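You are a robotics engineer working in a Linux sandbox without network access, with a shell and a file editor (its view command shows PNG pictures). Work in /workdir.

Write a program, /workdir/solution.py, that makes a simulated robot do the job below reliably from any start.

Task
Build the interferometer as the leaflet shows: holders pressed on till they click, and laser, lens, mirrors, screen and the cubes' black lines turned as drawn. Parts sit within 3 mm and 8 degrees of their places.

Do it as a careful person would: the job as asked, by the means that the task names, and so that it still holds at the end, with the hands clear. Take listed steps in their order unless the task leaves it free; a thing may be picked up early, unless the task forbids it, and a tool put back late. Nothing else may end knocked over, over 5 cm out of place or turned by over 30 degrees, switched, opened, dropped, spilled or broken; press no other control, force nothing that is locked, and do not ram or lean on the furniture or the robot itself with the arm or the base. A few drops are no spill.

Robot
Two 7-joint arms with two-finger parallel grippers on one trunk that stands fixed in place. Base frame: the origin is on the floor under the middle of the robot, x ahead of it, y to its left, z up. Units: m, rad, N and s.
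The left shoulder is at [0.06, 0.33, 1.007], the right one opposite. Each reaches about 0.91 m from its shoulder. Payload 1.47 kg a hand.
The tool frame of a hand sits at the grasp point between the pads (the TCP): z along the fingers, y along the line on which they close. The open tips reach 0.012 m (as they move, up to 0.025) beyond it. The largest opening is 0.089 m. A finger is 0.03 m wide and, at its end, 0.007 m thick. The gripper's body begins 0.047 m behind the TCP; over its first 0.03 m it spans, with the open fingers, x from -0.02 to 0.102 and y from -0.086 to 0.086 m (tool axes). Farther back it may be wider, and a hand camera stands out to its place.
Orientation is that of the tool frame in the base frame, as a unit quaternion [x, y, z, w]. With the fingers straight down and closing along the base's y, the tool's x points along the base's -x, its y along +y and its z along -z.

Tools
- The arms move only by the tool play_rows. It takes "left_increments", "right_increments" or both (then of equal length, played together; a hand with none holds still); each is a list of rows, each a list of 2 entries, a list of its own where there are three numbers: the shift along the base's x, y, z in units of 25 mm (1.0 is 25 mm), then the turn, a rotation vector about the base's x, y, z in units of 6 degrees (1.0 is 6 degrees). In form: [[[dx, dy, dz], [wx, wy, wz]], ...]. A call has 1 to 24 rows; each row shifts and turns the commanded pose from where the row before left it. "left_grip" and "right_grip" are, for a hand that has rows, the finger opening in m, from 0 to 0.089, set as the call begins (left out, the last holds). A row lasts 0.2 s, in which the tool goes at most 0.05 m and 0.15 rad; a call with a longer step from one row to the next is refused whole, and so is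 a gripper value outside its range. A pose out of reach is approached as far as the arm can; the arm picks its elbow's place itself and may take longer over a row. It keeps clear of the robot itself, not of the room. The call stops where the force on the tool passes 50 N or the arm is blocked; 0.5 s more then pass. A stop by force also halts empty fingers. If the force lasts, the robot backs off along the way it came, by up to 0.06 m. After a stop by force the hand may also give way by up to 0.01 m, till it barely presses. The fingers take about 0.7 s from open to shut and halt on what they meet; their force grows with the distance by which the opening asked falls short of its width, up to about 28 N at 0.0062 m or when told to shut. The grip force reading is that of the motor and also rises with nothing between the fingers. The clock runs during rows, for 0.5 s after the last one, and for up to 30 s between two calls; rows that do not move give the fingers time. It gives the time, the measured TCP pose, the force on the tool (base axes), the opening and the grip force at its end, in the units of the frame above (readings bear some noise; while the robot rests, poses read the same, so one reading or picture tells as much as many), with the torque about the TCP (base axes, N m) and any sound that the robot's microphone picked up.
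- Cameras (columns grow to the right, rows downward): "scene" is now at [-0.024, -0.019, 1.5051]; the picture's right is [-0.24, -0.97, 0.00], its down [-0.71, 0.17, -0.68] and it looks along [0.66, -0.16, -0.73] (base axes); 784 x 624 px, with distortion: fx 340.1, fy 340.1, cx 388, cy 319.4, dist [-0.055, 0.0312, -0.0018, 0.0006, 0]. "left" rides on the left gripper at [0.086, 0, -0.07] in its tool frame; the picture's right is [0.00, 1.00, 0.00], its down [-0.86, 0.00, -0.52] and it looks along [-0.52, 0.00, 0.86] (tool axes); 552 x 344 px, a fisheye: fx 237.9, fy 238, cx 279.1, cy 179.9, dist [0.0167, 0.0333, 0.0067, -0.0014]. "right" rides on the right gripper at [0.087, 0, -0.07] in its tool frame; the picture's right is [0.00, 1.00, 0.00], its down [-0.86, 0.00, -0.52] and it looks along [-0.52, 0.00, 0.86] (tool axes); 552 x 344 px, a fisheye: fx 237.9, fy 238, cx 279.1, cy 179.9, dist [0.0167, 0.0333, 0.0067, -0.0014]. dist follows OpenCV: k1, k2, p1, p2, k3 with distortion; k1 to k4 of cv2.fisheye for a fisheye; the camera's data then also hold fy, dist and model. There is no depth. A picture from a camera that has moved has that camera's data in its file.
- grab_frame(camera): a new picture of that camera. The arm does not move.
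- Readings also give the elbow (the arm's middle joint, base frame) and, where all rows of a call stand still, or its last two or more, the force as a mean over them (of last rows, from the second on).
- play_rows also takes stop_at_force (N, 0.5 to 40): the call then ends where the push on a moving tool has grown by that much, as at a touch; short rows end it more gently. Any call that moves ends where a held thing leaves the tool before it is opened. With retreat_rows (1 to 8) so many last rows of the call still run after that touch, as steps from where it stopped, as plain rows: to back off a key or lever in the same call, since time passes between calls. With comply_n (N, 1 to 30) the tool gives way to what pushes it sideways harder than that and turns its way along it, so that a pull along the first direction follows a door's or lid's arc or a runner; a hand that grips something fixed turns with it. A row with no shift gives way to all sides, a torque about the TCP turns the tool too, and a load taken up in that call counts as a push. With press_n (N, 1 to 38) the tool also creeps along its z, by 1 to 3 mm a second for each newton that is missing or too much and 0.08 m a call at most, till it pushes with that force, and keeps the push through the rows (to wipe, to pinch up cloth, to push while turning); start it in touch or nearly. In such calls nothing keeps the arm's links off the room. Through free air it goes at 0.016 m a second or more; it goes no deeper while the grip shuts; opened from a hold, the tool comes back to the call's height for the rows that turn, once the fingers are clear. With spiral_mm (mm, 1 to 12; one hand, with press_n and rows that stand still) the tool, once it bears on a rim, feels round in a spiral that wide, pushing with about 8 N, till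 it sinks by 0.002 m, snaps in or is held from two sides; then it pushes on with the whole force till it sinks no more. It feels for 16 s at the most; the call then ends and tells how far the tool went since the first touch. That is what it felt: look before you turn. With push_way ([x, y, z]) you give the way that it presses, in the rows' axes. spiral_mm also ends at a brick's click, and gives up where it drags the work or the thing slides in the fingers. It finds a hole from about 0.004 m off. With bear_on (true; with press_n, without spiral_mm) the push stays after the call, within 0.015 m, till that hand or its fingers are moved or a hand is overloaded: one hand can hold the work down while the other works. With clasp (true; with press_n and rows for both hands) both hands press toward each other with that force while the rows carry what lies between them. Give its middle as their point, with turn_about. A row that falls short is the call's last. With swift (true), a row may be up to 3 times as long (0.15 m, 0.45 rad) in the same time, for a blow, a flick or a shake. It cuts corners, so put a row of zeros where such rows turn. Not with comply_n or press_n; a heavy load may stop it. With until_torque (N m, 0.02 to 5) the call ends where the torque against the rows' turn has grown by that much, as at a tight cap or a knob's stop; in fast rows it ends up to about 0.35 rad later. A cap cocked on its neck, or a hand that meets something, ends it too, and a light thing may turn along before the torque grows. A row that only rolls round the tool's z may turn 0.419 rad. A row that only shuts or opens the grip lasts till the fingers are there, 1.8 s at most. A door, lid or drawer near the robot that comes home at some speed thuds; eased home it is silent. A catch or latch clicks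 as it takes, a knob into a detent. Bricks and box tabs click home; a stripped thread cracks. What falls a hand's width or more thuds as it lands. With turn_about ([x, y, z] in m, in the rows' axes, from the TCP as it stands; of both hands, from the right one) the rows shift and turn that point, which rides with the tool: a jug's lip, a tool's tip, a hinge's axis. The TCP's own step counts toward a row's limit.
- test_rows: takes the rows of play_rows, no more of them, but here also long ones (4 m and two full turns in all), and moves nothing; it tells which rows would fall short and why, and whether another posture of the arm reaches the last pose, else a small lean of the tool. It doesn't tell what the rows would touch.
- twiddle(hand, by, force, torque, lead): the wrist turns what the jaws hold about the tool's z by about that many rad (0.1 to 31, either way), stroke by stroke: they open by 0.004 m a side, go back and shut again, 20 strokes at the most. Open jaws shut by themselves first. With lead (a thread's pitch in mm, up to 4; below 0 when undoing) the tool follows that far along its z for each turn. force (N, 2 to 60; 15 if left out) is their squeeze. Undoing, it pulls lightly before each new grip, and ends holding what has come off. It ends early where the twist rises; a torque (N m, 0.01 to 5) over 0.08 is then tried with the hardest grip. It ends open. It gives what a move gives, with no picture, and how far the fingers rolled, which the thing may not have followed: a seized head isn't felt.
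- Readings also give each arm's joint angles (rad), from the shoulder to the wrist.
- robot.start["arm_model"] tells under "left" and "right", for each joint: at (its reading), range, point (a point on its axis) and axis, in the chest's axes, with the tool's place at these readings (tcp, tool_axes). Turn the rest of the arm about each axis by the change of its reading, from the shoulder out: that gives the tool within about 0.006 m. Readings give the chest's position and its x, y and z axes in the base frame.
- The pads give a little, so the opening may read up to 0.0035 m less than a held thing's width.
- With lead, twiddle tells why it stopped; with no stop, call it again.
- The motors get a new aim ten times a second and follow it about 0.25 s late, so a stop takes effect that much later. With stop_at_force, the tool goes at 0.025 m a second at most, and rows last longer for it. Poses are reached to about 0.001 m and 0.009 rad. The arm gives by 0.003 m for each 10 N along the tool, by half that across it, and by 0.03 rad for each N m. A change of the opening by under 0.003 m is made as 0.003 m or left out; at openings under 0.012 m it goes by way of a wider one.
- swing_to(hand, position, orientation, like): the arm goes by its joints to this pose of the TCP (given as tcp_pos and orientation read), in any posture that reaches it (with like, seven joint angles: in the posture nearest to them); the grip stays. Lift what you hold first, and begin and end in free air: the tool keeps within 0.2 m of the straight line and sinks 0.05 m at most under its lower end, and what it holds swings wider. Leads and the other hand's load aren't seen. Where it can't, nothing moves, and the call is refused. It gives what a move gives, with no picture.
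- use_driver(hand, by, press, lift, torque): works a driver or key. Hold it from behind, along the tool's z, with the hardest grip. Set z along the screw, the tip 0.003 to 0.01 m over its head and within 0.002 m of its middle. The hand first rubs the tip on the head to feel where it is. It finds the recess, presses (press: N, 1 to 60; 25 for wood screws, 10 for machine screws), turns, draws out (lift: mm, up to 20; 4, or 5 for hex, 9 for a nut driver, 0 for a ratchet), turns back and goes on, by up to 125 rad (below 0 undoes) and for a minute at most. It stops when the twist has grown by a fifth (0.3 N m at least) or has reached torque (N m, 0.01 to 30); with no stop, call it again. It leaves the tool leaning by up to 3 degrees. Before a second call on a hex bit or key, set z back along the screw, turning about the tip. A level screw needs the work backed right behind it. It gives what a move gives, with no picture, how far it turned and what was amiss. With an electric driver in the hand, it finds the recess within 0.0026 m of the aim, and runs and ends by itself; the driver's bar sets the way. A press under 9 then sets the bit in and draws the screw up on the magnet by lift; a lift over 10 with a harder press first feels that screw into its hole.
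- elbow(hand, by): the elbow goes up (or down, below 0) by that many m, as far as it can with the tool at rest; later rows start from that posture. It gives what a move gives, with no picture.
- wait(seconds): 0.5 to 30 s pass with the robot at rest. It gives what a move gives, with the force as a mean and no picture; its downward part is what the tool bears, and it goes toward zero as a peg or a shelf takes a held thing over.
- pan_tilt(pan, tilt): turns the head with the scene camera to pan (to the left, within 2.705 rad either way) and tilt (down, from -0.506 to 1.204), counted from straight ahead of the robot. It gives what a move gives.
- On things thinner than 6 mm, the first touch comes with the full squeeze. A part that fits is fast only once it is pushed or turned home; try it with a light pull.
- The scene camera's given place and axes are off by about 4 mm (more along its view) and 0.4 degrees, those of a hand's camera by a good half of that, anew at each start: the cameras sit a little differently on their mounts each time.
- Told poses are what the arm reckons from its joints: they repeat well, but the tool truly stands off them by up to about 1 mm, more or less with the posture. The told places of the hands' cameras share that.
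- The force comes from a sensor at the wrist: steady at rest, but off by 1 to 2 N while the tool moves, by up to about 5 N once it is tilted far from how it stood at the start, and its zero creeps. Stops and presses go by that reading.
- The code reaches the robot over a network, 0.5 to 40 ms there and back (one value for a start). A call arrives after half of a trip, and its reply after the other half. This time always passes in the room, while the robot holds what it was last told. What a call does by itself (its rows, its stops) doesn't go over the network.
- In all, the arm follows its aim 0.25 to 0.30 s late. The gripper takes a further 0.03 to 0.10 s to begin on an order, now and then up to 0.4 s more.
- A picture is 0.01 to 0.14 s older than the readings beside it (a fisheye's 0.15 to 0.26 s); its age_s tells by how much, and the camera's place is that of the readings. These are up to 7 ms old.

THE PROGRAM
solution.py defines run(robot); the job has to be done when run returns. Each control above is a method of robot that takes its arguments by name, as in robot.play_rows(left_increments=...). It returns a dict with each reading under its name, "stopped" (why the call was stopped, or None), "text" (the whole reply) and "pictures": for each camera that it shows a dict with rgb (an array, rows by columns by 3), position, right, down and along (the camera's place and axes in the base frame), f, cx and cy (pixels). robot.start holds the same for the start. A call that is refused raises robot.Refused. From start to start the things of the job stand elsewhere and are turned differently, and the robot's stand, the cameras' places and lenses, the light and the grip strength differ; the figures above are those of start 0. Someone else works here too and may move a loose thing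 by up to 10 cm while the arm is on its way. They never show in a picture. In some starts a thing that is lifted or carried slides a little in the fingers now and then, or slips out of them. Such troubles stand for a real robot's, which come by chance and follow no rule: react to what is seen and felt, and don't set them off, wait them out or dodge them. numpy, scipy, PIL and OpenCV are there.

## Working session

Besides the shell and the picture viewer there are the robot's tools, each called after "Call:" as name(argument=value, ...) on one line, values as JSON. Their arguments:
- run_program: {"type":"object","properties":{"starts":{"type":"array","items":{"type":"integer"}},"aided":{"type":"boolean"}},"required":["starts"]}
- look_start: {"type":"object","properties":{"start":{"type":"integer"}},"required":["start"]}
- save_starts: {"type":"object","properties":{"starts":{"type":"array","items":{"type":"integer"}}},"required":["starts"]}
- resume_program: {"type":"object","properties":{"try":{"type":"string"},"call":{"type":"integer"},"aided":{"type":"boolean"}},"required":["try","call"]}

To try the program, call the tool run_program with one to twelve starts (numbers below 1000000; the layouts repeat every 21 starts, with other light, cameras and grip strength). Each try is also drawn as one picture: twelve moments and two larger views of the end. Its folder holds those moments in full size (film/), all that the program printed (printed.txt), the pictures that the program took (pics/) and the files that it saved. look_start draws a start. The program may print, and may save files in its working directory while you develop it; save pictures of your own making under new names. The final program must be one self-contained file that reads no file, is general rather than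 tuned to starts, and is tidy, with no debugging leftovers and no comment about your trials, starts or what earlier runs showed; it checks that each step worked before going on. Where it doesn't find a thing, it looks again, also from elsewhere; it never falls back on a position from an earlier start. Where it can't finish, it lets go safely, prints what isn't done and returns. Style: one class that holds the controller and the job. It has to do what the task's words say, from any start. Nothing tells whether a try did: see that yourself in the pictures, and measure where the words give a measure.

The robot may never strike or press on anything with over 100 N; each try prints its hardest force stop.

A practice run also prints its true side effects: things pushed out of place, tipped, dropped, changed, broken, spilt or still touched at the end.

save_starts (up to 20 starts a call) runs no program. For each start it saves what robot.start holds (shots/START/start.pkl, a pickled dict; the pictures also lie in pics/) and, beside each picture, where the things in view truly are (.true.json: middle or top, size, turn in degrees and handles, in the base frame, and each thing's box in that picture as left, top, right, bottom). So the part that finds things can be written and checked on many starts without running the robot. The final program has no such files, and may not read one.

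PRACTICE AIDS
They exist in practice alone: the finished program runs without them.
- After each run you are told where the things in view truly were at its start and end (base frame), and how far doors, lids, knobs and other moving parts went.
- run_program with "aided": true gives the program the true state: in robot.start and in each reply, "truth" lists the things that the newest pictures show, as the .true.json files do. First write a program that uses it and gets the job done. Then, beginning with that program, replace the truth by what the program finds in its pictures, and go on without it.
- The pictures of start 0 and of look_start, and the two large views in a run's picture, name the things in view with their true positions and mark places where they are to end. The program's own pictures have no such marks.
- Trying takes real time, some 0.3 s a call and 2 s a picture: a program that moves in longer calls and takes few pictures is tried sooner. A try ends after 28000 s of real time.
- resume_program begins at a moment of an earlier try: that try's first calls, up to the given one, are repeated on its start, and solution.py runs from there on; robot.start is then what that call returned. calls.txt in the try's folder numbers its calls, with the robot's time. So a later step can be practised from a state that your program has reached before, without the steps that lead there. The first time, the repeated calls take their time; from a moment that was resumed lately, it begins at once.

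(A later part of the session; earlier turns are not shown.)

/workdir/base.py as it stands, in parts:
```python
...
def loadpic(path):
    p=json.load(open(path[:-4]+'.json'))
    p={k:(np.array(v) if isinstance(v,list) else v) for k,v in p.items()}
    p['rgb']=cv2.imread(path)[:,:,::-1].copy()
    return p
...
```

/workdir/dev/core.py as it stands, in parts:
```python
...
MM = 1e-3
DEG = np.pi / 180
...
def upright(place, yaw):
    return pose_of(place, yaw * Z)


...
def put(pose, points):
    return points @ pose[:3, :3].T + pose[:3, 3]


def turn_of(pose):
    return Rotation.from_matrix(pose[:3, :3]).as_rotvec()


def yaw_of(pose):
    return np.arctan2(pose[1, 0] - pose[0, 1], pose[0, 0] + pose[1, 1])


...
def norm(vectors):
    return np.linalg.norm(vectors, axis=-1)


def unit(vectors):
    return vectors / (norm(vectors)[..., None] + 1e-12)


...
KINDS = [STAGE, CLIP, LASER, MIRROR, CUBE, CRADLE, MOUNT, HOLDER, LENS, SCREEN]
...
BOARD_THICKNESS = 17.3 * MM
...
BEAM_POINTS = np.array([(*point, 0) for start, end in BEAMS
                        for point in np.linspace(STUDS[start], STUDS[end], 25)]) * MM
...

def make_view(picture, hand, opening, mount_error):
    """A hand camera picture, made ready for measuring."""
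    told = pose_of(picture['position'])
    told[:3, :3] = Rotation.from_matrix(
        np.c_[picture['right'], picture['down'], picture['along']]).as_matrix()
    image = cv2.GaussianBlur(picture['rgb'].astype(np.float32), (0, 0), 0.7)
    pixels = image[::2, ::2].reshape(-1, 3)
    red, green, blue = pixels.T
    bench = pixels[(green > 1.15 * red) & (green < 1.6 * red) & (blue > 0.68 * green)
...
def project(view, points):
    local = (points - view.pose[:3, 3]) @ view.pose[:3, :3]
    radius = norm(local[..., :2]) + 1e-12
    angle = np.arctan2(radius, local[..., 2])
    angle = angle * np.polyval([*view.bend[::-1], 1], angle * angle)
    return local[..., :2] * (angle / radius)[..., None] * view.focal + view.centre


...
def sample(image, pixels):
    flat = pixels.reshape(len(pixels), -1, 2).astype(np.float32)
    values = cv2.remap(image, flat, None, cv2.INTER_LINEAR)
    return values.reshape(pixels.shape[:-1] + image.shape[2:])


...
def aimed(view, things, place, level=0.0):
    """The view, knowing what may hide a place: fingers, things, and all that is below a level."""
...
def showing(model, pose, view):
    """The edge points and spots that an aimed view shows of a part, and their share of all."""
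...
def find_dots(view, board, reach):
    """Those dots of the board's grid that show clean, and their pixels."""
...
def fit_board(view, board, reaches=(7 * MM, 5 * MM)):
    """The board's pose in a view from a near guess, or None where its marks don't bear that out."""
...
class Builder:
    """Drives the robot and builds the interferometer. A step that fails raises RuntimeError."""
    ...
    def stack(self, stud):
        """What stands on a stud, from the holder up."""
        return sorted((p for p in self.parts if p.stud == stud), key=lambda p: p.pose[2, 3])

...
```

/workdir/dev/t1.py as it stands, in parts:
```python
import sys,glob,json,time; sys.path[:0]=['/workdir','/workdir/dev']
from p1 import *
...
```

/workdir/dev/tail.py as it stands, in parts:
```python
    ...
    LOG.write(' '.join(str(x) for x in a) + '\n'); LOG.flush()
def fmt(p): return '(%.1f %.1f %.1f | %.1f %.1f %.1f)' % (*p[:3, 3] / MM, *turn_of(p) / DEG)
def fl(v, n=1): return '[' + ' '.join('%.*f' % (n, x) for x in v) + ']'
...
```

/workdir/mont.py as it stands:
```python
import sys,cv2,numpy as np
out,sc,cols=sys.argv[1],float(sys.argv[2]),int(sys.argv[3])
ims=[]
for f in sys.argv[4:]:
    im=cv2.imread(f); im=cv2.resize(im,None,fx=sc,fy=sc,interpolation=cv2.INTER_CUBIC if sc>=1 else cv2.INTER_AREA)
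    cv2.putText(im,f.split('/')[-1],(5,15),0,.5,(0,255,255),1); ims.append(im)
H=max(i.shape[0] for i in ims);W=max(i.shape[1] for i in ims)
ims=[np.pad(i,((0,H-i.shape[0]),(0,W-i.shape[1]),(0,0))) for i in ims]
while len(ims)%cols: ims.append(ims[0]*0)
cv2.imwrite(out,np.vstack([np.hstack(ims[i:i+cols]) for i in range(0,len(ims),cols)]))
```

Call:
run_program(starts=[26,21,30], aided=true)

```text
start 26: the program ran to its end; ended at 279 s after 187 calls; force stops 0; side effects: mz holder6 is still touched; picture: runs/010_start26/film.png
truly, at the start (base frame, m): breadboard middle [0.671, -0.311, 0.752], turned -103.0 degrees; laser cradle middle [0.717, -0.004, 0.773], turned -98.0 degrees; lens post middle [0.705, -0.093, 0.785], turned -98.0 degrees; cube table middle [0.563, -0.074, 0.773], turned -98.0 degrees; kinematic mount middle [0.644, -0.085, 0.783], turned -98.0 degrees; kinematic mount middle [0.656, 0.004, 0.783], turned -98.0 degrees; cube table middle [0.777, -0.103, 0.773], turned -98.0 degrees; screen clip middle [0.575, 0.015, 0.775], turned -98.0 degrees; laser module middle [0.485, -0.361, 0.752], turned -99.0 degrees; beam splitter cube middle [0.516, -0.145, 0.752], turned -106.0 degrees; mirror slide middle [0.503, -0.639, 0.763], turned -98.0 degrees; beam splitter cube middle [0.517, -0.278, 0.752], turned -107.0 degrees; mirror slide middle [0.568, -0.647, 0.763], turned -98.0 degrees; viewing screen middle [0.632, -0.656, 0.77], turned -98.0 degrees; click-on post holder middle [0.515, -0.491, 0.761], turned -116.0 degrees; click-on post holder middle [0.568, -0.509, 0.761], turned -93.0 degrees
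truly, at the end (base frame, m): breadboard middle [0.671, -0.311, 0.752], turned -103.0 degrees; laser cradle middle [0.717, -0.004, 0.773], turned -98.0 degrees; lens post middle [0.705, -0.093, 0.785], turned -98.0 degrees; cube table middle [0.563, -0.074, 0.773], turned -98.0 degrees; kinematic mount middle [0.644, -0.085, 0.783], turned -98.0 degrees; kinematic mount middle [0.656, 0.004, 0.783], turned -98.0 degrees; cube table middle [0.777, -0.103, 0.773], turned -98.0 degrees; screen clip middle [0.575, 0.015, 0.775], turned -98.0 degrees; laser module middle [0.485, -0.361, 0.752], turned -99.0 degrees; beam splitter cube middle [0.516, -0.145, 0.752], turned -106.0 degrees; mirror slide middle [0.503, -0.639, 0.763], turned -98.0 degrees; beam splitter cube middle [0.517, -0.278, 0.752], turned -107.0 degrees; mirror slide middle [0.568, -0.647, 0.763], turned -98.0 degrees; viewing screen middle [0.632, -0.656, 0.77], turned -98.0 degrees; click-on post holder middle [0.515, -0.491, 0.761], turned -116.0 degrees; click-on post holder middle [0.568, -0.509, 0.761], turned -93.0 degrees
the holder at the screen: it does not go home
the holder at the screen: it does not go home
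the holder at the screen: it does not go home
the holder at the screen: stopped in row 6 (right hand): the held thing left the tool; the commanded pose is now the measured one
the holder at the screen: it does not go home
the holder at the screen: it does not go home
^^^^^^^^^^^^^^^^^^^^^^^^^^^^^^^^^^^^^^^^^^^^^^^^^^^^^^^^^^^^^
  File "solution.py", line 1154, in insist
    raise RuntimeError(f'gave up on {what}')
RuntimeError: gave up on the holder at the screen

real 546 s, cpu 56 s, calls 187

start 21: the program ran to its end; ended at 241 s after 174 calls; force stops 0; side effects: mz holder6 is still touched; picture: runs/010_start21/film.png
truly, at the start (base frame, m): breadboard middle [0.693, -0.217, 0.752], turned -93.0 degrees; laser cradle middle [0.728, 0.07, 0.773], turned -92.0 degrees; lens post middle [0.725, -0.02, 0.785], turned -92.0 degrees; cube table middle [0.581, -0.016, 0.773], turned -92.0 degrees; kinematic mount middle [0.663, -0.019, 0.783], turned -92.0 degrees; kinematic mount middle [0.666, 0.071, 0.783], turned -92.0 degrees; cube table middle [0.797, -0.023, 0.773], turned -92.0 degrees; screen clip middle [0.584, 0.074, 0.775], turned -92.0 degrees; laser module middle [0.534, -0.364, 0.752], turned -71.0 degrees; beam splitter cube middle [0.548, -0.116, 0.752], turned -84.0 degrees; mirror slide middle [0.579, -0.583, 0.763], turned -92.0 degrees; beam splitter cube middle [0.542, -0.288, 0.752], turned -84.0 degrees; mirror slide middle [0.644, -0.585, 0.763], turned -92.0 degrees; viewing screen middle [0.709, -0.587, 0.77], turned -92.0 degrees; click-on post holder middle [0.547, -0.431, 0.761], turned -79.0 degrees; click-on post holder middle [0.605, -0.407, 0.761], turned -75.0 degrees
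truly, at the end (base frame, m): breadboard middle [0.693, -0.217, 0.752], turned -93.0 degrees; laser cradle middle [0.728, 0.07, 0.773], turned -92.0 degrees; lens post middle [0.725, -0.02, 0.785], turned -92.0 degrees; cube table middle [0.581, -0.016, 0.773], turned -92.0 degrees; kinematic mount middle [0.663, -0.019, 0.783], turned -92.0 degrees; kinematic mount middle [0.666, 0.071, 0.783], turned -92.0 degrees; cube table middle [0.797, -0.023, 0.773], turned -92.0 degrees; screen clip middle [0.584, 0.074, 0.775], turned -92.0 degrees; laser module middle [0.534, -0.364, 0.752], turned -71.0 degrees; beam splitter cube middle [0.548, -0.116, 0.752], turned -84.0 degrees; mirror slide middle [0.579, -0.583, 0.763], turned -92.0 degrees; beam splitter cube middle [0.542, -0.288, 0.752], turned -84.0 degrees; mirror slide middle [0.644, -0.585, 0.763], turned -92.0 degrees; viewing screen middle [0.709, -0.587, 0.77], turned -92.0 degrees; click-on post holder middle [0.547, -0.431, 0.761], turned -79.0 degrees; click-on post holder middle [0.605, -0.407, 0.761], turned -75.0 degrees
the holder at the screen: it does not go home
the holder at the screen: it does not go home
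the holder at the screen: it does not go home
the holder at the screen: it does not go home
the holder at the screen: it does not go home
the holder at the screen: it does not go home
^^^^^^^^^^^^^^^^^^^^^^^^^^^^^^^^^^^^^^^^^^^^^^^^^^^^^^^^^^^^^
  File "solution.py", line 1154, in insist
    raise RuntimeError(f'gave up on {what}')
RuntimeError: gave up on the holder at the screen

real 548 s, cpu 56 s, calls 174

start 30: the program ran to its end; ended at 245 s after 173 calls; force stops 0; side effects: mz holder3 is still touched; picture: runs/010_start30/film.png
truly, at the start (base frame, m): breadboard middle [0.636, -0.323, 0.752], turned -104.0 degrees; laser cradle middle [0.72, -0.034, 0.773], turned -101.0 degrees; lens post middle [0.703, -0.122, 0.785], turned -101.0 degrees; cube table middle [0.561, -0.095, 0.773], turned -101.0 degrees; kinematic mount middle [0.642, -0.111, 0.783], turned -101.0 degrees; kinematic mount middle [0.659, -0.022, 0.783], turned -101.0 degrees; cube table middle [0.773, -0.136, 0.773], turned -101.0 degrees; screen clip middle [0.578, -0.007, 0.775], turned -101.0 degrees; laser module middle [0.443, -0.37, 0.752], turned -100.0 degrees; beam splitter cube middle [0.488, -0.241, 0.752], turned -91.0 degrees; mirror slide middle [0.469, -0.655, 0.763], turned -101.0 degrees; beam splitter cube middle [0.468, -0.303, 0.752], turned -105.0 degrees; mirror slide middle [0.533, -0.667, 0.763], turned -101.0 degrees; viewing screen middle [0.597, -0.679, 0.77], turned -101.0 degrees; click-on post holder middle [0.473, -0.503, 0.761], turned -106.0 degrees; click-on post holder middle [0.54, -0.509, 0.761], turned -70.0 degrees
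truly, at the end (base frame, m): breadboard middle [0.728, -0.314, 0.752], turned -104.0 degrees; laser cradle middle [0.72, -0.034, 0.773], turned -101.0 degrees; lens post middle [0.703, -0.122, 0.785], turned -101.0 degrees; cube table middle [0.561, -0.095, 0.773], turned -101.0 degrees; kinematic mount middle [0.642, -0.111, 0.783], turned -101.0 degrees; kinematic mount middle [0.659, -0.022, 0.783], turned -101.0 degrees; cube table middle [0.773, -0.136, 0.773], turned -101.0 degrees; screen clip middle [0.578, -0.007, 0.775], turned -101.0 degrees; laser module middle [0.443, -0.37, 0.752], turned -100.0 degrees; beam splitter cube middle [0.488, -0.241, 0.752], turned -91.0 degrees; mirror slide middle [0.469, -0.655, 0.763], turned -101.0 degrees; beam splitter cube middle [0.468, -0.303, 0.752], turned -105.0 degrees; mirror slide middle [0.533, -0.667, 0.763], turned -101.0 degrees; viewing screen middle [0.597, -0.679, 0.77], turned -101.0 degrees; click-on post holder middle [0.473, -0.503, 0.761], turned -106.0 degrees; click-on post holder middle [0.54, -0.509, 0.761], turned -70.0 degrees
the holder at the screen: it does not go home
the holder at the screen: it does not go home
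the holder at the screen: it does not go home
the holder at the screen: it does not go home
the holder at the screen: it does not go home
the holder at the screen: it does not go home
^^^^^^^^^^^^^^^^^^^^^^^^^^^^^^^^^^^^^^^^^^^^^^^^^^^^^^^^^^^^^
  File "solution.py", line 1154, in insist
    raise RuntimeError(f'gave up on {what}')
RuntimeError: gave up on the holder at the screen

real 504 s, cpu 49 s, calls 173
```

```bash
cd /workdir; for s in 21 26 30; do echo "#### $s"; sed -n '/^== /,$p' runs/010_start$s/log.txt | grep -v "^- \(recover\|fit\)" | sed -n '1,36p' | cut -c1-170; done
```

```text
#### 21
== holder@screen
- approach
  #22 t72 8 [803.1 -508.9 829.9] e [0.5 -0.6 0.3] F [-0.1 0.0 -0.2] M [-0.02 -0.02 -0.01] w39.1   
  #23 look 8
    board (0.4 -0.8 0.3 | -0.1 -0.1 0.1)
    locate holder 0.76 (-0.5 0.4 0.0 | 0.1 0.0 6.6)
    plan lean 20 width 25.0
- take
  #24 t73 2 [802.5 -507.3 817.6] e [0.3 0.5 -0.0] F [-0.1 0.0 0.0] M [-0.01 -0.02 0.01] w39.1   
  #25 t75 10 [802.4 -507.5 774.9] e [0.2 0.3 -0.4] F [0.0 0.0 0.3] M [0.00 0.01 0.01] w39.1 T  
  #26 t76 2 [802.4 -507.5 775.1] e [0.2 0.3 -0.2] F [0.0 0.3 0.0] M [-0.04 0.00 0.00] w39.1   
  #27 t78 3 [802.5 -507.5 775.1] e [0.2 0.2 -0.1] F [0.0 0.2 0.1] M [-0.03 0.00 0.00] w24.9   
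  #28 t79 3 [802.4 -507.4 784.7] e [0.2 0.4 -0.1] F [0.1 -0.2 -0.6] M [0.03 0.01 0.00] w24.9   
- carry
  #29 t83 18 [755.1 -333.2 821.3] e [-0.4 -0.5 -0.6] F [-0.1 0.3 -0.8] M [-0.04 -0.03 -0.01] w24.9   
  #30 look 9
    board (-0.1 0.1 -0.1 | 0.1 0.0 -0.0)
    like 0.70
    like 0.70
    grip change [0.0 -0.4 0.1] contact [0.3 0.3 -0.3]
  #31 t84 3 [755.1 -331.6 803.4] e [-0.2 0.7 -0.1] F [0.0 0.0 -0.6] M [-0.01 -0.02 0.01] w24.9   
- press
  #32 t86 5 [756.0 -331.9 798.7] e [0.8 0.0 7.7] F [0.6 0.1 -0.3] M [0.00 -0.02 0.00] w24.9 T stopped in row 4 TOUCH 
  #33 t87 3 [755.9 -331.9 798.7] e [-0.1 0.0 7.7] F [0.6 0.0 0.3] M [-0.01 0.00 0.00] w24.9 T stopped in row 3 TOUCH 
  #34 t88 3 [755.9 -331.9 798.7] e [0.0 0.0 7.7] F [0.6 0.0 0.4] M [0.01 -0.01 -0.01] w24.9 T stopped in row 2 TOUCH 
  #35 t89 3 [755.9 -331.9 798.7] e [0.0 0.0 7.7] F [0.4 0.0 0.3] M [0.01 -0.04 0.01] w24.9 T stopped in row 2 TOUCH 
  #36 t90 3 [755.9 -331.9 798.7] e [0.0 0.0 7.7] F [0.7 0.1 0.5] M [-0.01 0.01 0.00] w24.9 T stopped in row 2 TOUCH 
  #37 t91 3 [756.0 -331.9 798.7] e [0.1 0.0 7.7] F [0.5 0.0 0.4] M [0.01 -0.04 0.00] w24.9 T stopped in row 2 TOUCH 
  #38 t92 3 [756.0 -331.9 798.6] e [0.0 0.0 7.6] F [0.8 0.0 0.2] M [-0.02 -0.04 0.01] w24.9 T stopped in row 3 TOUCH 
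  #39 t93 3 [756.2 -331.9 798.6] e [0.2 0.0 7.6] F [0.5 0.1 0.3] M [-0.03 -0.03 -0.01] w24.9 T stopped in row 3 TOUCH 
  #40 t94 3 [756.2 -331.9 798.6] e [0.0 0.0 7.6] F [0.8 0.0 0.2] M [-0.02 0.01 -0.02] w24.9 T stopped in row 2 TOUCH 
  #41 t95 3 [756.2 -331.9 798.6] e [0.0 0.0 7.6] F [0.9 0.0 0.0] M [-0.01 -0.01 -0.01] w24.9 T stopped in row 2 TOUCH 
  #42 t96 3 [756.2 -331.9 798.6] e [0.0 0.0 7.6] F [0.7 -0.2 0.1] M [0.00 -0.02 0.01] w24.9 T stopped in row 2 TOUCH 
  #43 t97 3 [756.3 -331.9 798.6] e [0.1 0.0 7.6] F [0.8 -0.2 0.1] M [0.00 -0.02 0.01] w24.9 T stopped in row 2 TOUCH 
  #44 t98 3 [756.3 -331.9 798.6] e [0.0 0.0 7.6] F [0.3 0.0 0.1] M [-0.02 -0.07 0.00] w24.9 T stopped in row 2 TOUCH 
  #45 t99 3 [756.3 -331.8 798.6] e [0.0 0.1 7.6] F [0.4 -0.2 0.1] M [-0.02 -0.04 0.01] w24.9 T stopped in row 2 TOUCH 
#### 26
== holder@screen
- approach
  #22 t73 10 [730.9 -561.5 827.9] e [0.1 -0.3 0.5] F [0.1 0.2 -0.2] M [-0.05 0.02 -0.01] w38.9   
  #23 look 8
    locate holder 0.67 (-0.5 -0.0 0.3 | -0.0 -0.0 -1.8)
    plan lean 8 width 25.0
- take
  #24 t74 2 [730.0 -561.0 815.4] e [-0.4 0.2 -0.3] F [0.0 -0.2 -0.2] M [0.03 0.01 0.00] w38.9   
  #25 t77 10 [730.0 -561.0 773.7] e [-0.4 0.2 0.3] F [0.0 -0.1 0.2] M [0.01 0.01 0.01] w38.9 T  
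  #26 t78 2 [730.1 -561.0 774.0] e [-0.3 0.2 0.6] F [0.1 -0.1 0.1] M [0.01 0.01 0.01] w38.9   
  #27 t80 3 [730.1 -560.9 774.0] e [-0.1 0.2 0.3] F [0.1 0.3 0.3] M [0.02 0.01 -0.01] w25.1   
  #28 t81 3 [731.3 -561.7 782.7] e [0.9 -0.5 -0.2] F [0.1 0.0 -0.5] M [0.01 0.02 0.00] w25.1   
- carry
  #29 t85 17 [715.5 -436.1 820.5] e [-0.1 0.2 -0.2] F [0.1 0.1 -0.7] M [-0.01 0.03 -0.01] w25.1   
  #30 look 9
    board (-0.1 0.3 0.2 | 0.0 0.1 -0.0)
    like 0.63
    like 0.66
    grip change [0.1 0.5 0.2] contact [-0.4 0.3 -0.5]
  #31 t86 3 [715.9 -435.9 802.0] e [-0.5 0.2 -0.4] F [0.0 0.1 -0.4] M [0.00 0.02 0.00] w25.1   
- press
  #32 t88 5 [717.0 -435.9 796.9] e [0.8 0.1 6.8] F [0.8 -0.1 -0.2] M [0.01 -0.02 0.00] w25.1 T stopped in row 5 TOUCH 
  #33 t88 3 [717.1 -435.9 796.9] e [0.1 0.0 7.0] F [0.5 -0.1 0.2] M [0.00 -0.01 -0.02] w25.1 T stopped in row 3 TOUCH 
  #34 t90 3 [717.1 -435.9 796.9] e [0.0 0.0 7.0] F [0.6 0.0 0.3] M [-0.02 -0.01 0.00] w25.1 T stopped in row 2 TOUCH 
  #35 t91 3 [717.1 -435.9 797.0] e [0.0 0.0 7.1] F [0.4 -0.1 0.4] M [0.01 -0.01 -0.01] w25.1 T stopped in row 3 TOUCH 
  #36 t92 3 [717.1 -435.9 797.0] e [0.0 0.0 7.1] F [0.4 -0.1 0.4] M [0.01 0.00 -0.01] w25.1 T stopped in row 2 TOUCH 
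  #37 t93 3 [717.1 -435.9 797.0] e [0.0 0.0 7.1] F [0.6 -0.2 0.3] M [0.02 0.01 -0.01] w25.1 T stopped in row 3 TOUCH 
  #38 t94 3 [717.1 -435.9 797.0] e [0.0 0.0 7.1] F [0.5 -0.1 0.5] M [0.00 0.00 -0.01] w25.1 T stopped in row 3 TOUCH 
  #39 t95 3 [717.1 -435.9 797.0] e [0.0 0.0 7.1] F [0.6 -0.1 0.3] M [0.02 0.00 -0.02] w25.1 T stopped in row 3 TOUCH 
  #40 t96 3 [717.2 -436.0 797.0] e [0.1 -0.1 7.1] F [0.5 -0.2 0.5] M [0.02 -0.01 -0.01] w25.1 T stopped in row 3 TOUCH 
  #41 t97 3 [717.2 -436.0 797.0] e [0.0 0.0 7.1] F [0.5 -0.1 0.4] M [0.01 0.00 0.00] w25.1 T stopped in row 3 TOUCH 
  #42 t98 3 [717.2 -436.0 797.0] e [0.0 0.0 7.1] F [0.5 -0.2 0.4] M [0.02 0.01 -0.01] w25.1 T stopped in row 3 TOUCH 
  #43 t99 3 [717.2 -436.0 797.0] e [0.0 0.0 7.1] F [0.6 -0.1 0.3] M [0.01 0.00 -0.01] w25.1 T stopped in row 3 TOUCH 
  #44 t100 3 [717.2 -436.0 797.0] e [0.0 0.0 7.1] F [0.5 -0.2 0.4] M [0.01 0.00 0.00] w25.1 T stopped in row 3 TOUCH 
  #45 t101 3 [717.2 -436.0 797.0] e [0.0 0.0 7.1] F [0.6 -0.1 0.4] M [0.00 0.01 -0.01] w25.1 T stopped in row 3 TOUCH 
  #46 t102 3 [717.2 -436.0 797.0] e [0.0 0.0 7.1] F [0.5 -0.2 0.4] M [0.03 0.00 -0.02] w25.1 T stopped in row 2 TOUCH 
#### 30
== holder@screen
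- approach
  #22 t74 10 [750.9 -561.7 833.9] e [0.0 0.4 0.1] F [-0.3 0.5 -0.6] M [-0.09 -0.04 -0.01] w39.1   
  #23 look 8
    board (-0.2 -0.1 0.8 | 0.1 -0.1 0.0)
    locate holder 0.65 (-0.1 0.5 0.2 | 0.0 0.0 -1.7)
    plan lean 13 width 25.0
- take
  #24 t75 2 [750.6 -561.7 821.5] e [-0.2 -0.1 -0.5] F [-0.2 0.6 -0.3] M [-0.09 -0.04 -0.01] w39.1   
  #25 t78 10 [750.4 -562.1 779.8] e [-0.4 -0.5 0.1] F [0.0 0.7 -0.7] M [-0.12 -0.02 -0.01] w39.1 T  
  #26 t78 2 [750.3 -562.0 779.8] e [-0.5 -0.4 0.1] F [-0.1 0.7 -0.7] M [-0.13 -0.02 -0.01] w39.1   
  #27 t80 3 [750.3 -562.1 779.8] e [-0.2 -0.3 0.1] F [-0.2 0.6 -0.7] M [-0.12 -0.02 -0.01] w24.4   
  #28 t81 3 [750.6 -561.2 789.3] e [-0.2 0.4 0.1] F [-0.3 0.5 -1.1] M [-0.08 -0.06 -0.01] w24.4   
- carry
  #29 t85 18 [768.0 -440.9 826.2] e [0.1 -0.1 -0.3] F [-0.2 0.7 -1.4] M [-0.10 -0.05 -0.02] w24.4   
  #30 look 9
    board (0.9 -0.0 -0.1 | 0.0 0.0 -0.0)
    like 0.64
    like 0.72
    grip change [0.0 0.4 0.1] contact [0.1 0.0 0.0]
  #31 t87 3 [767.5 -441.9 808.3] e [-0.1 -0.3 -0.1] F [0.1 0.7 -1.7] M [-0.10 -0.02 -0.02] w24.4   
- press
  #32 t88 5 [768.7 -441.9 803.3] e [1.1 -0.2 7.4] F [1.1 0.5 -0.9] M [-0.09 -0.07 -0.02] w24.4 T stopped in row 4 TOUCH 
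  #33 t89 3 [768.6 -441.8 803.2] e [-0.1 0.1 7.3] F [0.5 0.3 -0.7] M [-0.06 -0.08 -0.01] w24.4 T stopped in row 3 TOUCH 
  #34 t90 3 [768.6 -441.8 803.2] e [0.0 0.0 7.3] F [0.6 0.4 -0.7] M [-0.09 -0.04 -0.02] w24.4 T stopped in row 3 TOUCH 
  #35 t91 3 [768.7 -441.8 803.3] e [0.1 0.0 7.4] F [0.7 0.6 -0.5] M [-0.09 -0.03 -0.03] w24.4 T stopped in row 3 TOUCH 
  #36 t92 3 [768.7 -441.8 803.3] e [0.0 0.0 7.4] F [0.5 0.4 -0.4] M [-0.08 -0.05 -0.01] w24.4 T stopped in row 2 TOUCH 
  #37 t93 3 [768.7 -441.8 803.3] e [0.0 0.0 7.4] F [0.7 0.4 -0.6] M [-0.06 -0.04 -0.01] w24.4 T stopped in row 2 TOUCH 
  #38 t94 3 [768.7 -441.8 803.3] e [0.0 0.0 7.4] F [0.8 0.4 -0.6] M [-0.07 -0.03 -0.01] w24.4 T stopped in row 3 TOUCH 
  #39 t95 3 [768.7 -441.8 803.3] e [0.0 0.0 7.4] F [0.5 0.4 -0.4] M [-0.08 -0.05 -0.02] w24.4 T stopped in row 3 TOUCH 
  #40 t96 3 [768.7 -441.8 803.3] e [0.0 0.0 7.4] F [0.7 0.4 -0.5] M [-0.06 -0.03 -0.01] w24.4 T stopped in row 3 TOUCH 
  #41 t97 3 [768.8 -441.8 803.3] e [0.1 0.0 7.4] F [0.8 0.3 -0.6] M [-0.06 0.00 -0.01] w24.4 T stopped in row 3 TOUCH 
  #42 t98 3 [768.8 -441.8 803.3] e [0.0 0.0 7.4] F [0.6 0.4 -0.6] M [-0.06 -0.05 -0.02] w24.4 T stopped in row 2 TOUCH 
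  #43 t99 3 [768.8 -441.8 803.4] e [0.0 0.0 7.5] F [0.6 0.5 -0.5] M [-0.07 -0.03 -0.01] w24.4 T stopped in row 3 TOUCH 
  #44 t100 3 [768.8 -441.8 803.4] e [0.0 0.0 7.5] F [0.7 0.4 -0.5] M [-0.06 -0.04 -0.01] w24.4 T stopped in row 3 TOUCH 
  #45 t101 3 [768.8 -441.8 803.4] e [0.0 0.0 7.5] F [0.5 0.5 -0.4] M [-0.07 -0.06 -0.02] w24.4 T stopped in row 3 TOUCH 
```

```bash
cd /workdir && sed -n '1,/^== /p' runs/010_start30/log.txt | cut -c1-170; echo; grep -n -B12 -A32 "left the tool" runs/010_start26/log.txt | grep -v TOUCH | head -60 | cut -c1-200; grep -h "grip change" runs/010_start*/log.txt
```

```text
  #1 t3 0 [417.9 -499.9 1062.8] e [0.3 0.0 -0.1] F [0.2 -0.1 0.1] M [0.02 0.03 0.00] w88.8   
  #2 t7 0 [660.7 -269.8 1050.4] e [243.1 230.1 -12.5] F [0.0 0.9 -1.7] M [-0.12 -0.09 -0.04] w88.8   
- calibrate
  #3 t8 4 [659.8 -270.4 1050.0] e [-0.2 -0.4 0.0] F [-0.2 0.9 -1.8] M [-0.12 -0.12 -0.04] w88.8   
  #4 look 0
  #5 t14 19 [584.2 -311.5 923.1] e [-0.4 1.0 -0.7] F [0.2 0.3 -0.1] M [-0.04 0.03 0.00] w88.8   
  #6 look 1
    board (-0.3 -1.3 -0.3 | 0.3 0.1 0.0)
  #7 t19 24 [584.5 -311.8 923.1] e [-0.1 0.7 -0.7] F [0.0 0.2 0.2] M [-0.04 -0.02 0.01] w88.8   
  #8 t21 6 [584.2 -312.1 922.9] e [-0.4 0.4 -0.9] F [0.3 -0.1 -0.1] M [0.02 0.04 0.00] w88.8   
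  #9 look 2
    board (-2.8 3.1 0.3 | -0.1 -0.2 -0.0)
  #10 t25 17 [583.8 -312.1 922.6] e [-0.8 0.4 -1.2] F [0.1 0.1 0.0] M [-0.01 0.02 0.00] w88.8   
  #11 look 3
    board (3.3 -0.1 -0.4 | -0.2 0.2 0.0)
  #12 t27 5 [584.1 -311.9 797.7] e [-0.5 0.6 -0.6] F [0.2 -0.2 0.3] M [0.03 0.03 0.00] w19.9   
  #13 t30 10 [584.4 -312.1 781.8] e [-0.2 0.4 0.5] F [0.1 0.0 0.0] M [-0.01 0.02 0.00] w19.9 T  
    mount (-1.8 1.1 1.8 | 0.1 0.0 0.0) board (634.1 -323.1 762.3 | -0.0 -0.0 -103.9)
- survey
  #14 t33 14 [677.6 -97.6 946.2] e [-0.2 1.0 0.2] F [0.0 0.6 -0.8] M [-0.08 -0.01 -0.01] w88.8   
  #15 look 4
    board (-30.2 85.8 0.2 | 0.0 -0.1 -0.3)
  #16 t36 9 [548.4 -253.3 946.2] e [-0.5 1.1 0.1] F [0.1 0.6 -1.0] M [-0.08 -0.02 -0.01] w88.8   
  #17 look 5
    board (-0.3 0.2 -0.5 | -0.0 -0.0 0.0)
  #18 t39 11 [544.0 -550.7 945.8] e [-0.1 -0.4 -0.3] F [-0.3 0.6 -0.7] M [-0.09 -0.06 0.00] w88.8   
  #19 look 6
    board (-0.6 -0.1 -0.3 | -0.1 0.2 0.1)
  #20 t41 8 [727.4 -558.4 944.7] e [0.0 -0.0 -0.1] F [0.0 0.5 -0.8] M [-0.09 -0.02 -0.01] w88.8   
  #21 look 7
    board (-0.1 -0.1 -0.1 | 0.0 -0.0 -0.1)
    parts cube ta:0.66 cube ta:0.63 screen :0.50 laser:0.60 mirror :0.61 mirror :0.49 beam sp:0.47 beam sp:0.46 laser c:0.59 kinemat:0.47 kinemat:0.45 holder:0.52 holder:
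== holder@screen

144-- recover
145-  #100 t163 8 [718.6 -436.3 873.4] e [-0.2 0.0 -0.2] F [0.1 0.0 -0.5] M [0.01 0.03 0.00] w25.1   
146-== holder@screen
147-- carry
148-  #101 t165 7 [717.0 -436.3 820.4] e [0.2 -0.2 0.1] F [0.3 0.2 -0.3] M [-0.02 0.08 -0.01] w25.1   
149-  #102 look 12
150-    like 0.55
151-    like 0.64
152-    grip change [0.0 -0.3 0.1] contact [-0.6 -0.1 0.6]
153-  #103 t169 13 [660.4 -270.2 1050.3] e [0.4 -0.2 0.3] F [0.1 0.5 -0.2] M [-0.06 0.05 -0.03] w25.1   
154-  #104 look 13
155-    board (-0.2 0.9 -0.5 | -0.1 -0.1 0.0)
156:  #105 t171 15 [696.8 -372.4 942.1] e [-21.5 63.8 121.5] F [0.1 0.1 0.0] M [-0.01 0.05 -0.01] w14.9  heard: thud stopped in row 6 (right hand): the held thing left the tool 
157:!! ['holder@screen', 'carry'] stopped in row 6 (right hand): the held thing left the tool; the commanded pose is now the measured one
158-- recover
159-  #106 t172 2 [696.7 -372.3 942.0] e [-0.1 0.1 -0.1] F [0.0 0.2 0.2] M [-0.02 0.03 -0.02] w14.9   
160-== holder@screen
161-- survey
162-  #107 t174 11 [707.5 -84.1 940.6] e [-0.5 0.1 0.3] F [0.1 0.3 0.3] M [-0.06 0.03 -0.01] w88.8   
163-  #108 look 14
164-    board (-0.2 0.7 0.4 | 0.2 0.1 0.0)
165-  #109 t177 10 [493.0 -255.3 940.7] e [0.2 -0.6 -0.3] F [0.1 0.4 0.1] M [-0.06 0.04 -0.02] w88.8   
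166-  #110 look 15
167-    board (-0.6 -0.8 -0.2 | -0.0 -0.1 -0.0)
168-  #111 t180 11 [496.2 -548.0 941.1] e [0.1 0.1 -0.1] F [0.1 0.1 0.3] M [0.00 0.03 -0.01] w88.8   
169-  #112 look 16
170-    board (0.1 -0.8 -0.8 | -0.2 0.0 0.0)
171-  #113 t183 8 [678.0 -551.8 940.0] e [0.0 0.7 -0.1] F [0.0 0.3 0.1] M [-0.04 0.01 -0.02] w88.8   
172-  #114 look 17
173-    board (0.7 -0.4 0.3 | 0.0 0.0 -0.0)
174-  #115 t188 19 [743.3 -195.6 896.5] e [-0.9 -0.3 -0.2] F [0.1 0.5 0.1] M [-0.07 0.04 0.01] w88.8   
175-  #116 look 18
176-    board (-0.2 1.5 0.4 | 0.2 0.0 -0.1)
177-  #117 t190 10 [523.0 -285.1 940.8] e [-0.3 0.2 0.2] F [0.2 0.5 0.1] M [-0.07 0.04 -0.01] w88.8   
178-  #118 look 19
179-    board (-0.5 -0.6 -0.1 | -0.1 -0.0 0.1)
180-  #119 t193 11 [502.5 -591.6 941.0] e [0.4 -0.2 0.3] F [0.0 0.3 0.1] M [-0.05 0.02 -0.02] w88.8   
181-  #120 look 20
182-  #121 t196 8 [679.9 -607.1 936.8] e [0.2 -0.1 0.0] F [-0.1 0.4 0.2] M [-0.06 0.00 -0.03] w88.8   
183-  #122 look 21
184-    board (0.9 -0.8 -0.4 | -0.1 -0.1 0.0)
185-  #123 t201 19 [660.8 23.8 897.3] e [-0.1 -0.1 1.2] F [0.0 -0.6 0.3] M [0.09 0.04 0.02] w88.8   
186-  #124 look 22
187-    board (-0.1 1.3 0.9 | -0.1 0.0 -0.0)
188-  #125 t204 11 [510.4 -215.9 942.1] e [-0.4 -0.8 0.5] F [0.1 0.1 0.0] M [-0.01 0.03 0.00] w88.8   
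189-  #126 look 23
    grip change [0.0 -0.4 0.1] contact [0.3 0.3 -0.3]
    grip change [0.0 -1.3 -0.0] contact [0.6 0.1 0.5]
    grip change [0.0 -0.2 0.1] contact [0.2 0.3 -0.4]
    grip change [-0.0 -0.4 -0.1] contact [0.3 0.0 0.1]
    grip change [-0.0 -0.5 -0.1] contact [-0.2 -0.0 -0.5]
    grip change [-0.1 -0.5 -0.4] contact [0.0 -0.3 0.0]
    grip change [0.1 0.5 0.2] contact [-0.4 0.3 -0.5]
    grip change [0.0 -0.1 0.1] contact [-0.7 0.0 -0.6]
    grip change [0.0 -0.2 0.0] contact [-0.0 -0.1 0.1]
    grip change [0.0 -0.3 0.1] contact [-0.6 -0.1 0.6]
    grip change [0.1 0.5 0.0] contact [-0.2 0.5 -0.3]
    grip change [-0.0 0.0 -0.0] contact [0.3 0.1 0.6]
    grip change [0.0 0.4 0.1] contact [0.1 0.0 0.0]
    grip change [-0.0 -0.1 -0.0] contact [-0.3 -0.0 0.3]
    grip change [0.0 -0.6 0.0] contact [-0.1 -0.0 0.4]
    grip change [0.0 -0.3 0.1] contact [-0.1 -0.0 -0.1]
    grip change [0.0 -0.1 0.0] contact [-0.3 0.3 0.2]
    grip change [-0.0 -0.2 -0.0] contact [-0.0 -0.0 0.2]
```

```bash
cd /workdir && F=($(ls runs/010_start26/pics/*right.png | tail -n +2)); python3 mont.py v/a.png 1 2 ${F[12]} ${F[13]} ${F[14]} ${F[17]} ${F[18]} ${F[21]}
```

```text
(no output)
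```

View /workdir/v/a.png

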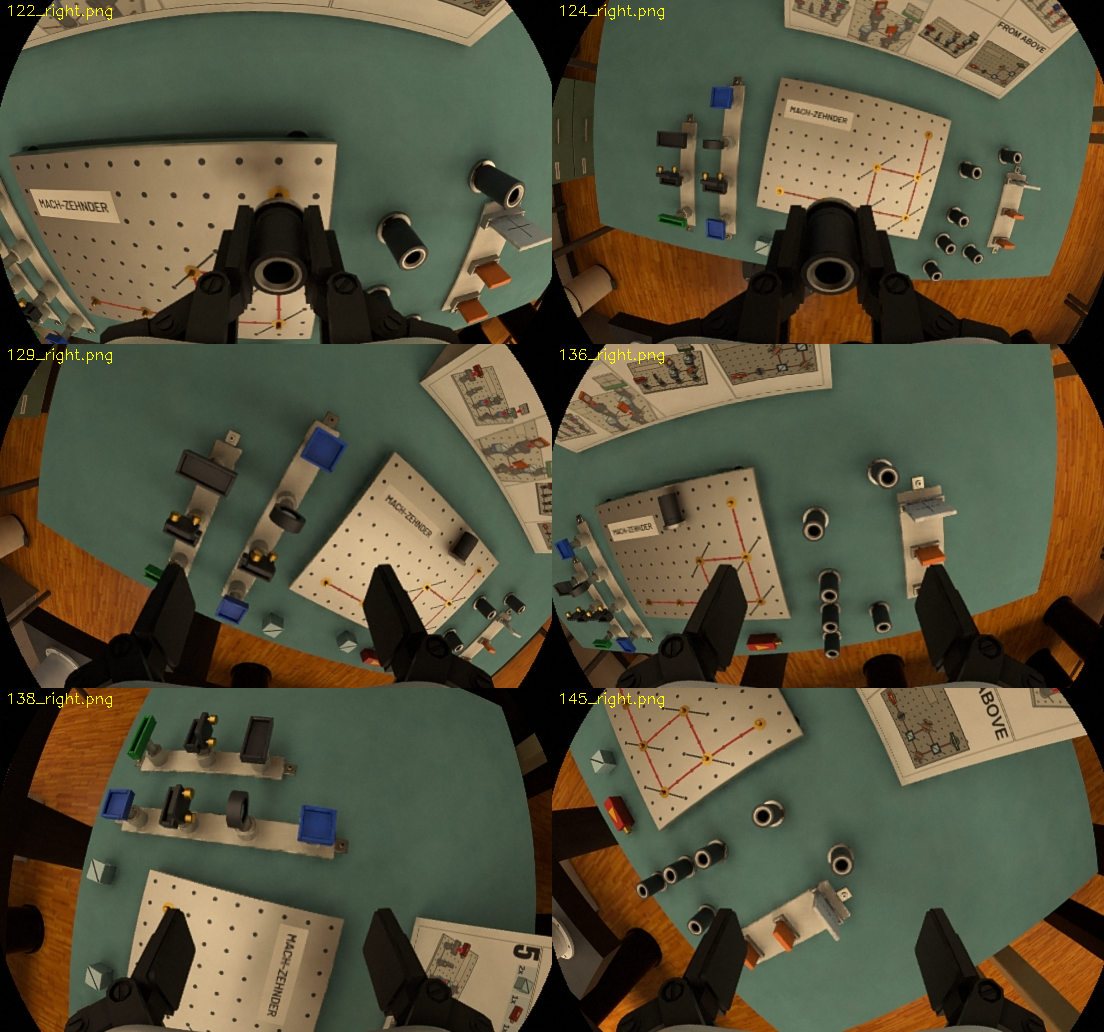

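```bash
cd /workdir && cat > dev/rp.py <<'EOF'
import sys,glob,json,time,pickle; sys.path[:0]=['/workdir','/workdir/dev']
from core import *
from base import loadpic
K={k.name:k for k in KINDS}
_c={}
def looks(run):
    if run not in _c: _c[run]=pickle.load(open(f'/workdir/runs/{run}/looks.pkl','rb'))
    return _c[run]['looks']
def load(run,n):
    L=looks(run)[n]; f=sorted(glob.glob(f'/workdir/runs/{run}/pics/*right.png'),key=lambda f:int(f.split('/')[-1].split('_')[0]))[1:][n]
    b=Builder.__new__(Builder); b.__dict__.update({k:v for k,v in L.items() if k not in('hand','parts')}); b.leaflet=_c[run]['leaflet']
    b.parts=[Record(**dict(p,kind=K[p['kind']])) for p in L['parts']]; b.held=next((p for p in b.parts if p.held),None)
    pic=loadpic(f); v=make_view(pic,L['hand'],L['opening'],L['mount_error']); v.rgb=pic['rgb']; v.file=f
    return b,v,L
def crop(v,centre,half=.04,n=400,draw=(),gamma=.6):
    a=centre-v.pose[:3,3]; a=unit(a); r=unit(v.pose[:3,0]-a*(a@v.pose[:3,0])); d=np.cross(a,r)
    g=np.linspace(-half,half,n); P=centre+g[None,:,None]*r+g[:,None,None]*d
    uv=project(v,P).astype(np.float32); im=cv2.remap(v.rgb,uv,None,cv2.INTER_CUBIC); im=(255*(im/255.)**gamma).astype(np.uint8)[:,:,::-1].copy()
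    for (model,pose,col) in draw:
        e=showing(model,pose,aimed(v,[],centre))[0]; Q=put(pose,e[:,:3])-v.pose[:3,3]; Q=Q*(norm(centre-v.pose[:3,3])/(Q@a))[:,None]
        for x,y in zip(Q@r,Q@d): cv2.circle(im,(int((x+half)/(2*half)*(n-1)*8),int((y+half)/(2*half)*(n-1)*8)),8,col,-1,cv2.LINE_AA,3)
    return im
def grid(ims,cols,out='/workdir/v/a.png'):
    ims=list(ims)
    while len(ims)%cols: ims.append(ims[0]*0)
    cv2.imwrite(out,np.vstack([np.hstack(ims[i:i+cols]) for i in range(0,len(ims),cols)]))
def label(im,t): cv2.putText(im,t,(4,14),0,.45,(0,255,255),1); return im
def fmt(p): return '(%.1f %.1f %.1f | %.1f %.1f %.1f)' % (*p[:3, 3] / MM, *turn_of(p) / DEG)
EOF
cat > dev/t13.py <<'EOF'
from rp import *
for n in (8,9,10,11,12):
    b,v,L=load('010_start26',n); B=upright((*b.board[:2,3],b.level+BOARD_THICKNESS),yaw_of(b.board))
    d,p=find_dots(v,B,7*MM); r=norm(project(v,put(B,d))-p)
    view,board=v,B
    ticks = np.arange(-4, 5) * 25 * MM
    shifts = np.stack(np.broadcast_arrays(ticks[:, None], ticks, 0), -1).reshape(-1, 1, 1, 3)
    across = np.array([0, 1, -1])[:, None] * (X - Y) * 6 * MM
    pixels = project(view, put(board, shifts + BEAM_POINTS[:, None] + across))
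    red = sample(view.tint, pixels)[..., 0]
    line = np.clip((red[..., 0] - red[..., 1:].max(2)) / 0.2, 0, 1)
    s = (line * sample(view.open, pixels).min(2)).sum(1)
    print(n,len(d),np.percentile(r,[50,80,100]).round(2),s[40].round(1),s.max().round(1),shifts[s.argmax()].ravel(),fit_board(v,B) is not None)
EOF
cd dev; python3 t13.py
```

```text
8 2 [0.51 0.51 0.52] 3.8 8.8 [0.075 0.1   0.   ] False
9 52 [0.3  0.4  0.48] 6.3 11.0 [0.075 0.    0.   ] True
10 53 [0.55 0.63 0.69] 6.6 11.8 [0.075 0.    0.   ] True
11 53 [0.38 0.41 0.49] 6.3 11.4 [0.075 0.    0.   ] True
12 52 [0.36 0.39 0.48] 6.8 12.6 [ 0.075 -0.025  0.   ] False
```

```bash
cd /workdir/dev && cat > t14.py <<'EOF'
from rp import *
ims=[]
for n in (8,12,14):
    b,v,L=load('010_start26',n); im=(255*(v.rgb/255.)**.6).astype(np.uint8)[:,:,::-1].copy()
    cs,_=cv2.findContours(np.uint8(v.open),cv2.RETR_LIST,cv2.CHAIN_APPROX_NONE); cv2.drawContours(im,cs,-1,(0,255,255),1); ims.append(im)
b,v,L=load('010_start26',12); ims.append(cv2.cvtColor(np.uint8(np.clip(v.tint[...,0],0,1)*255),cv2.COLOR_GRAY2BGR))
grid(ims,2)
EOF
python3 t14.py
```

```text
(no output)
```

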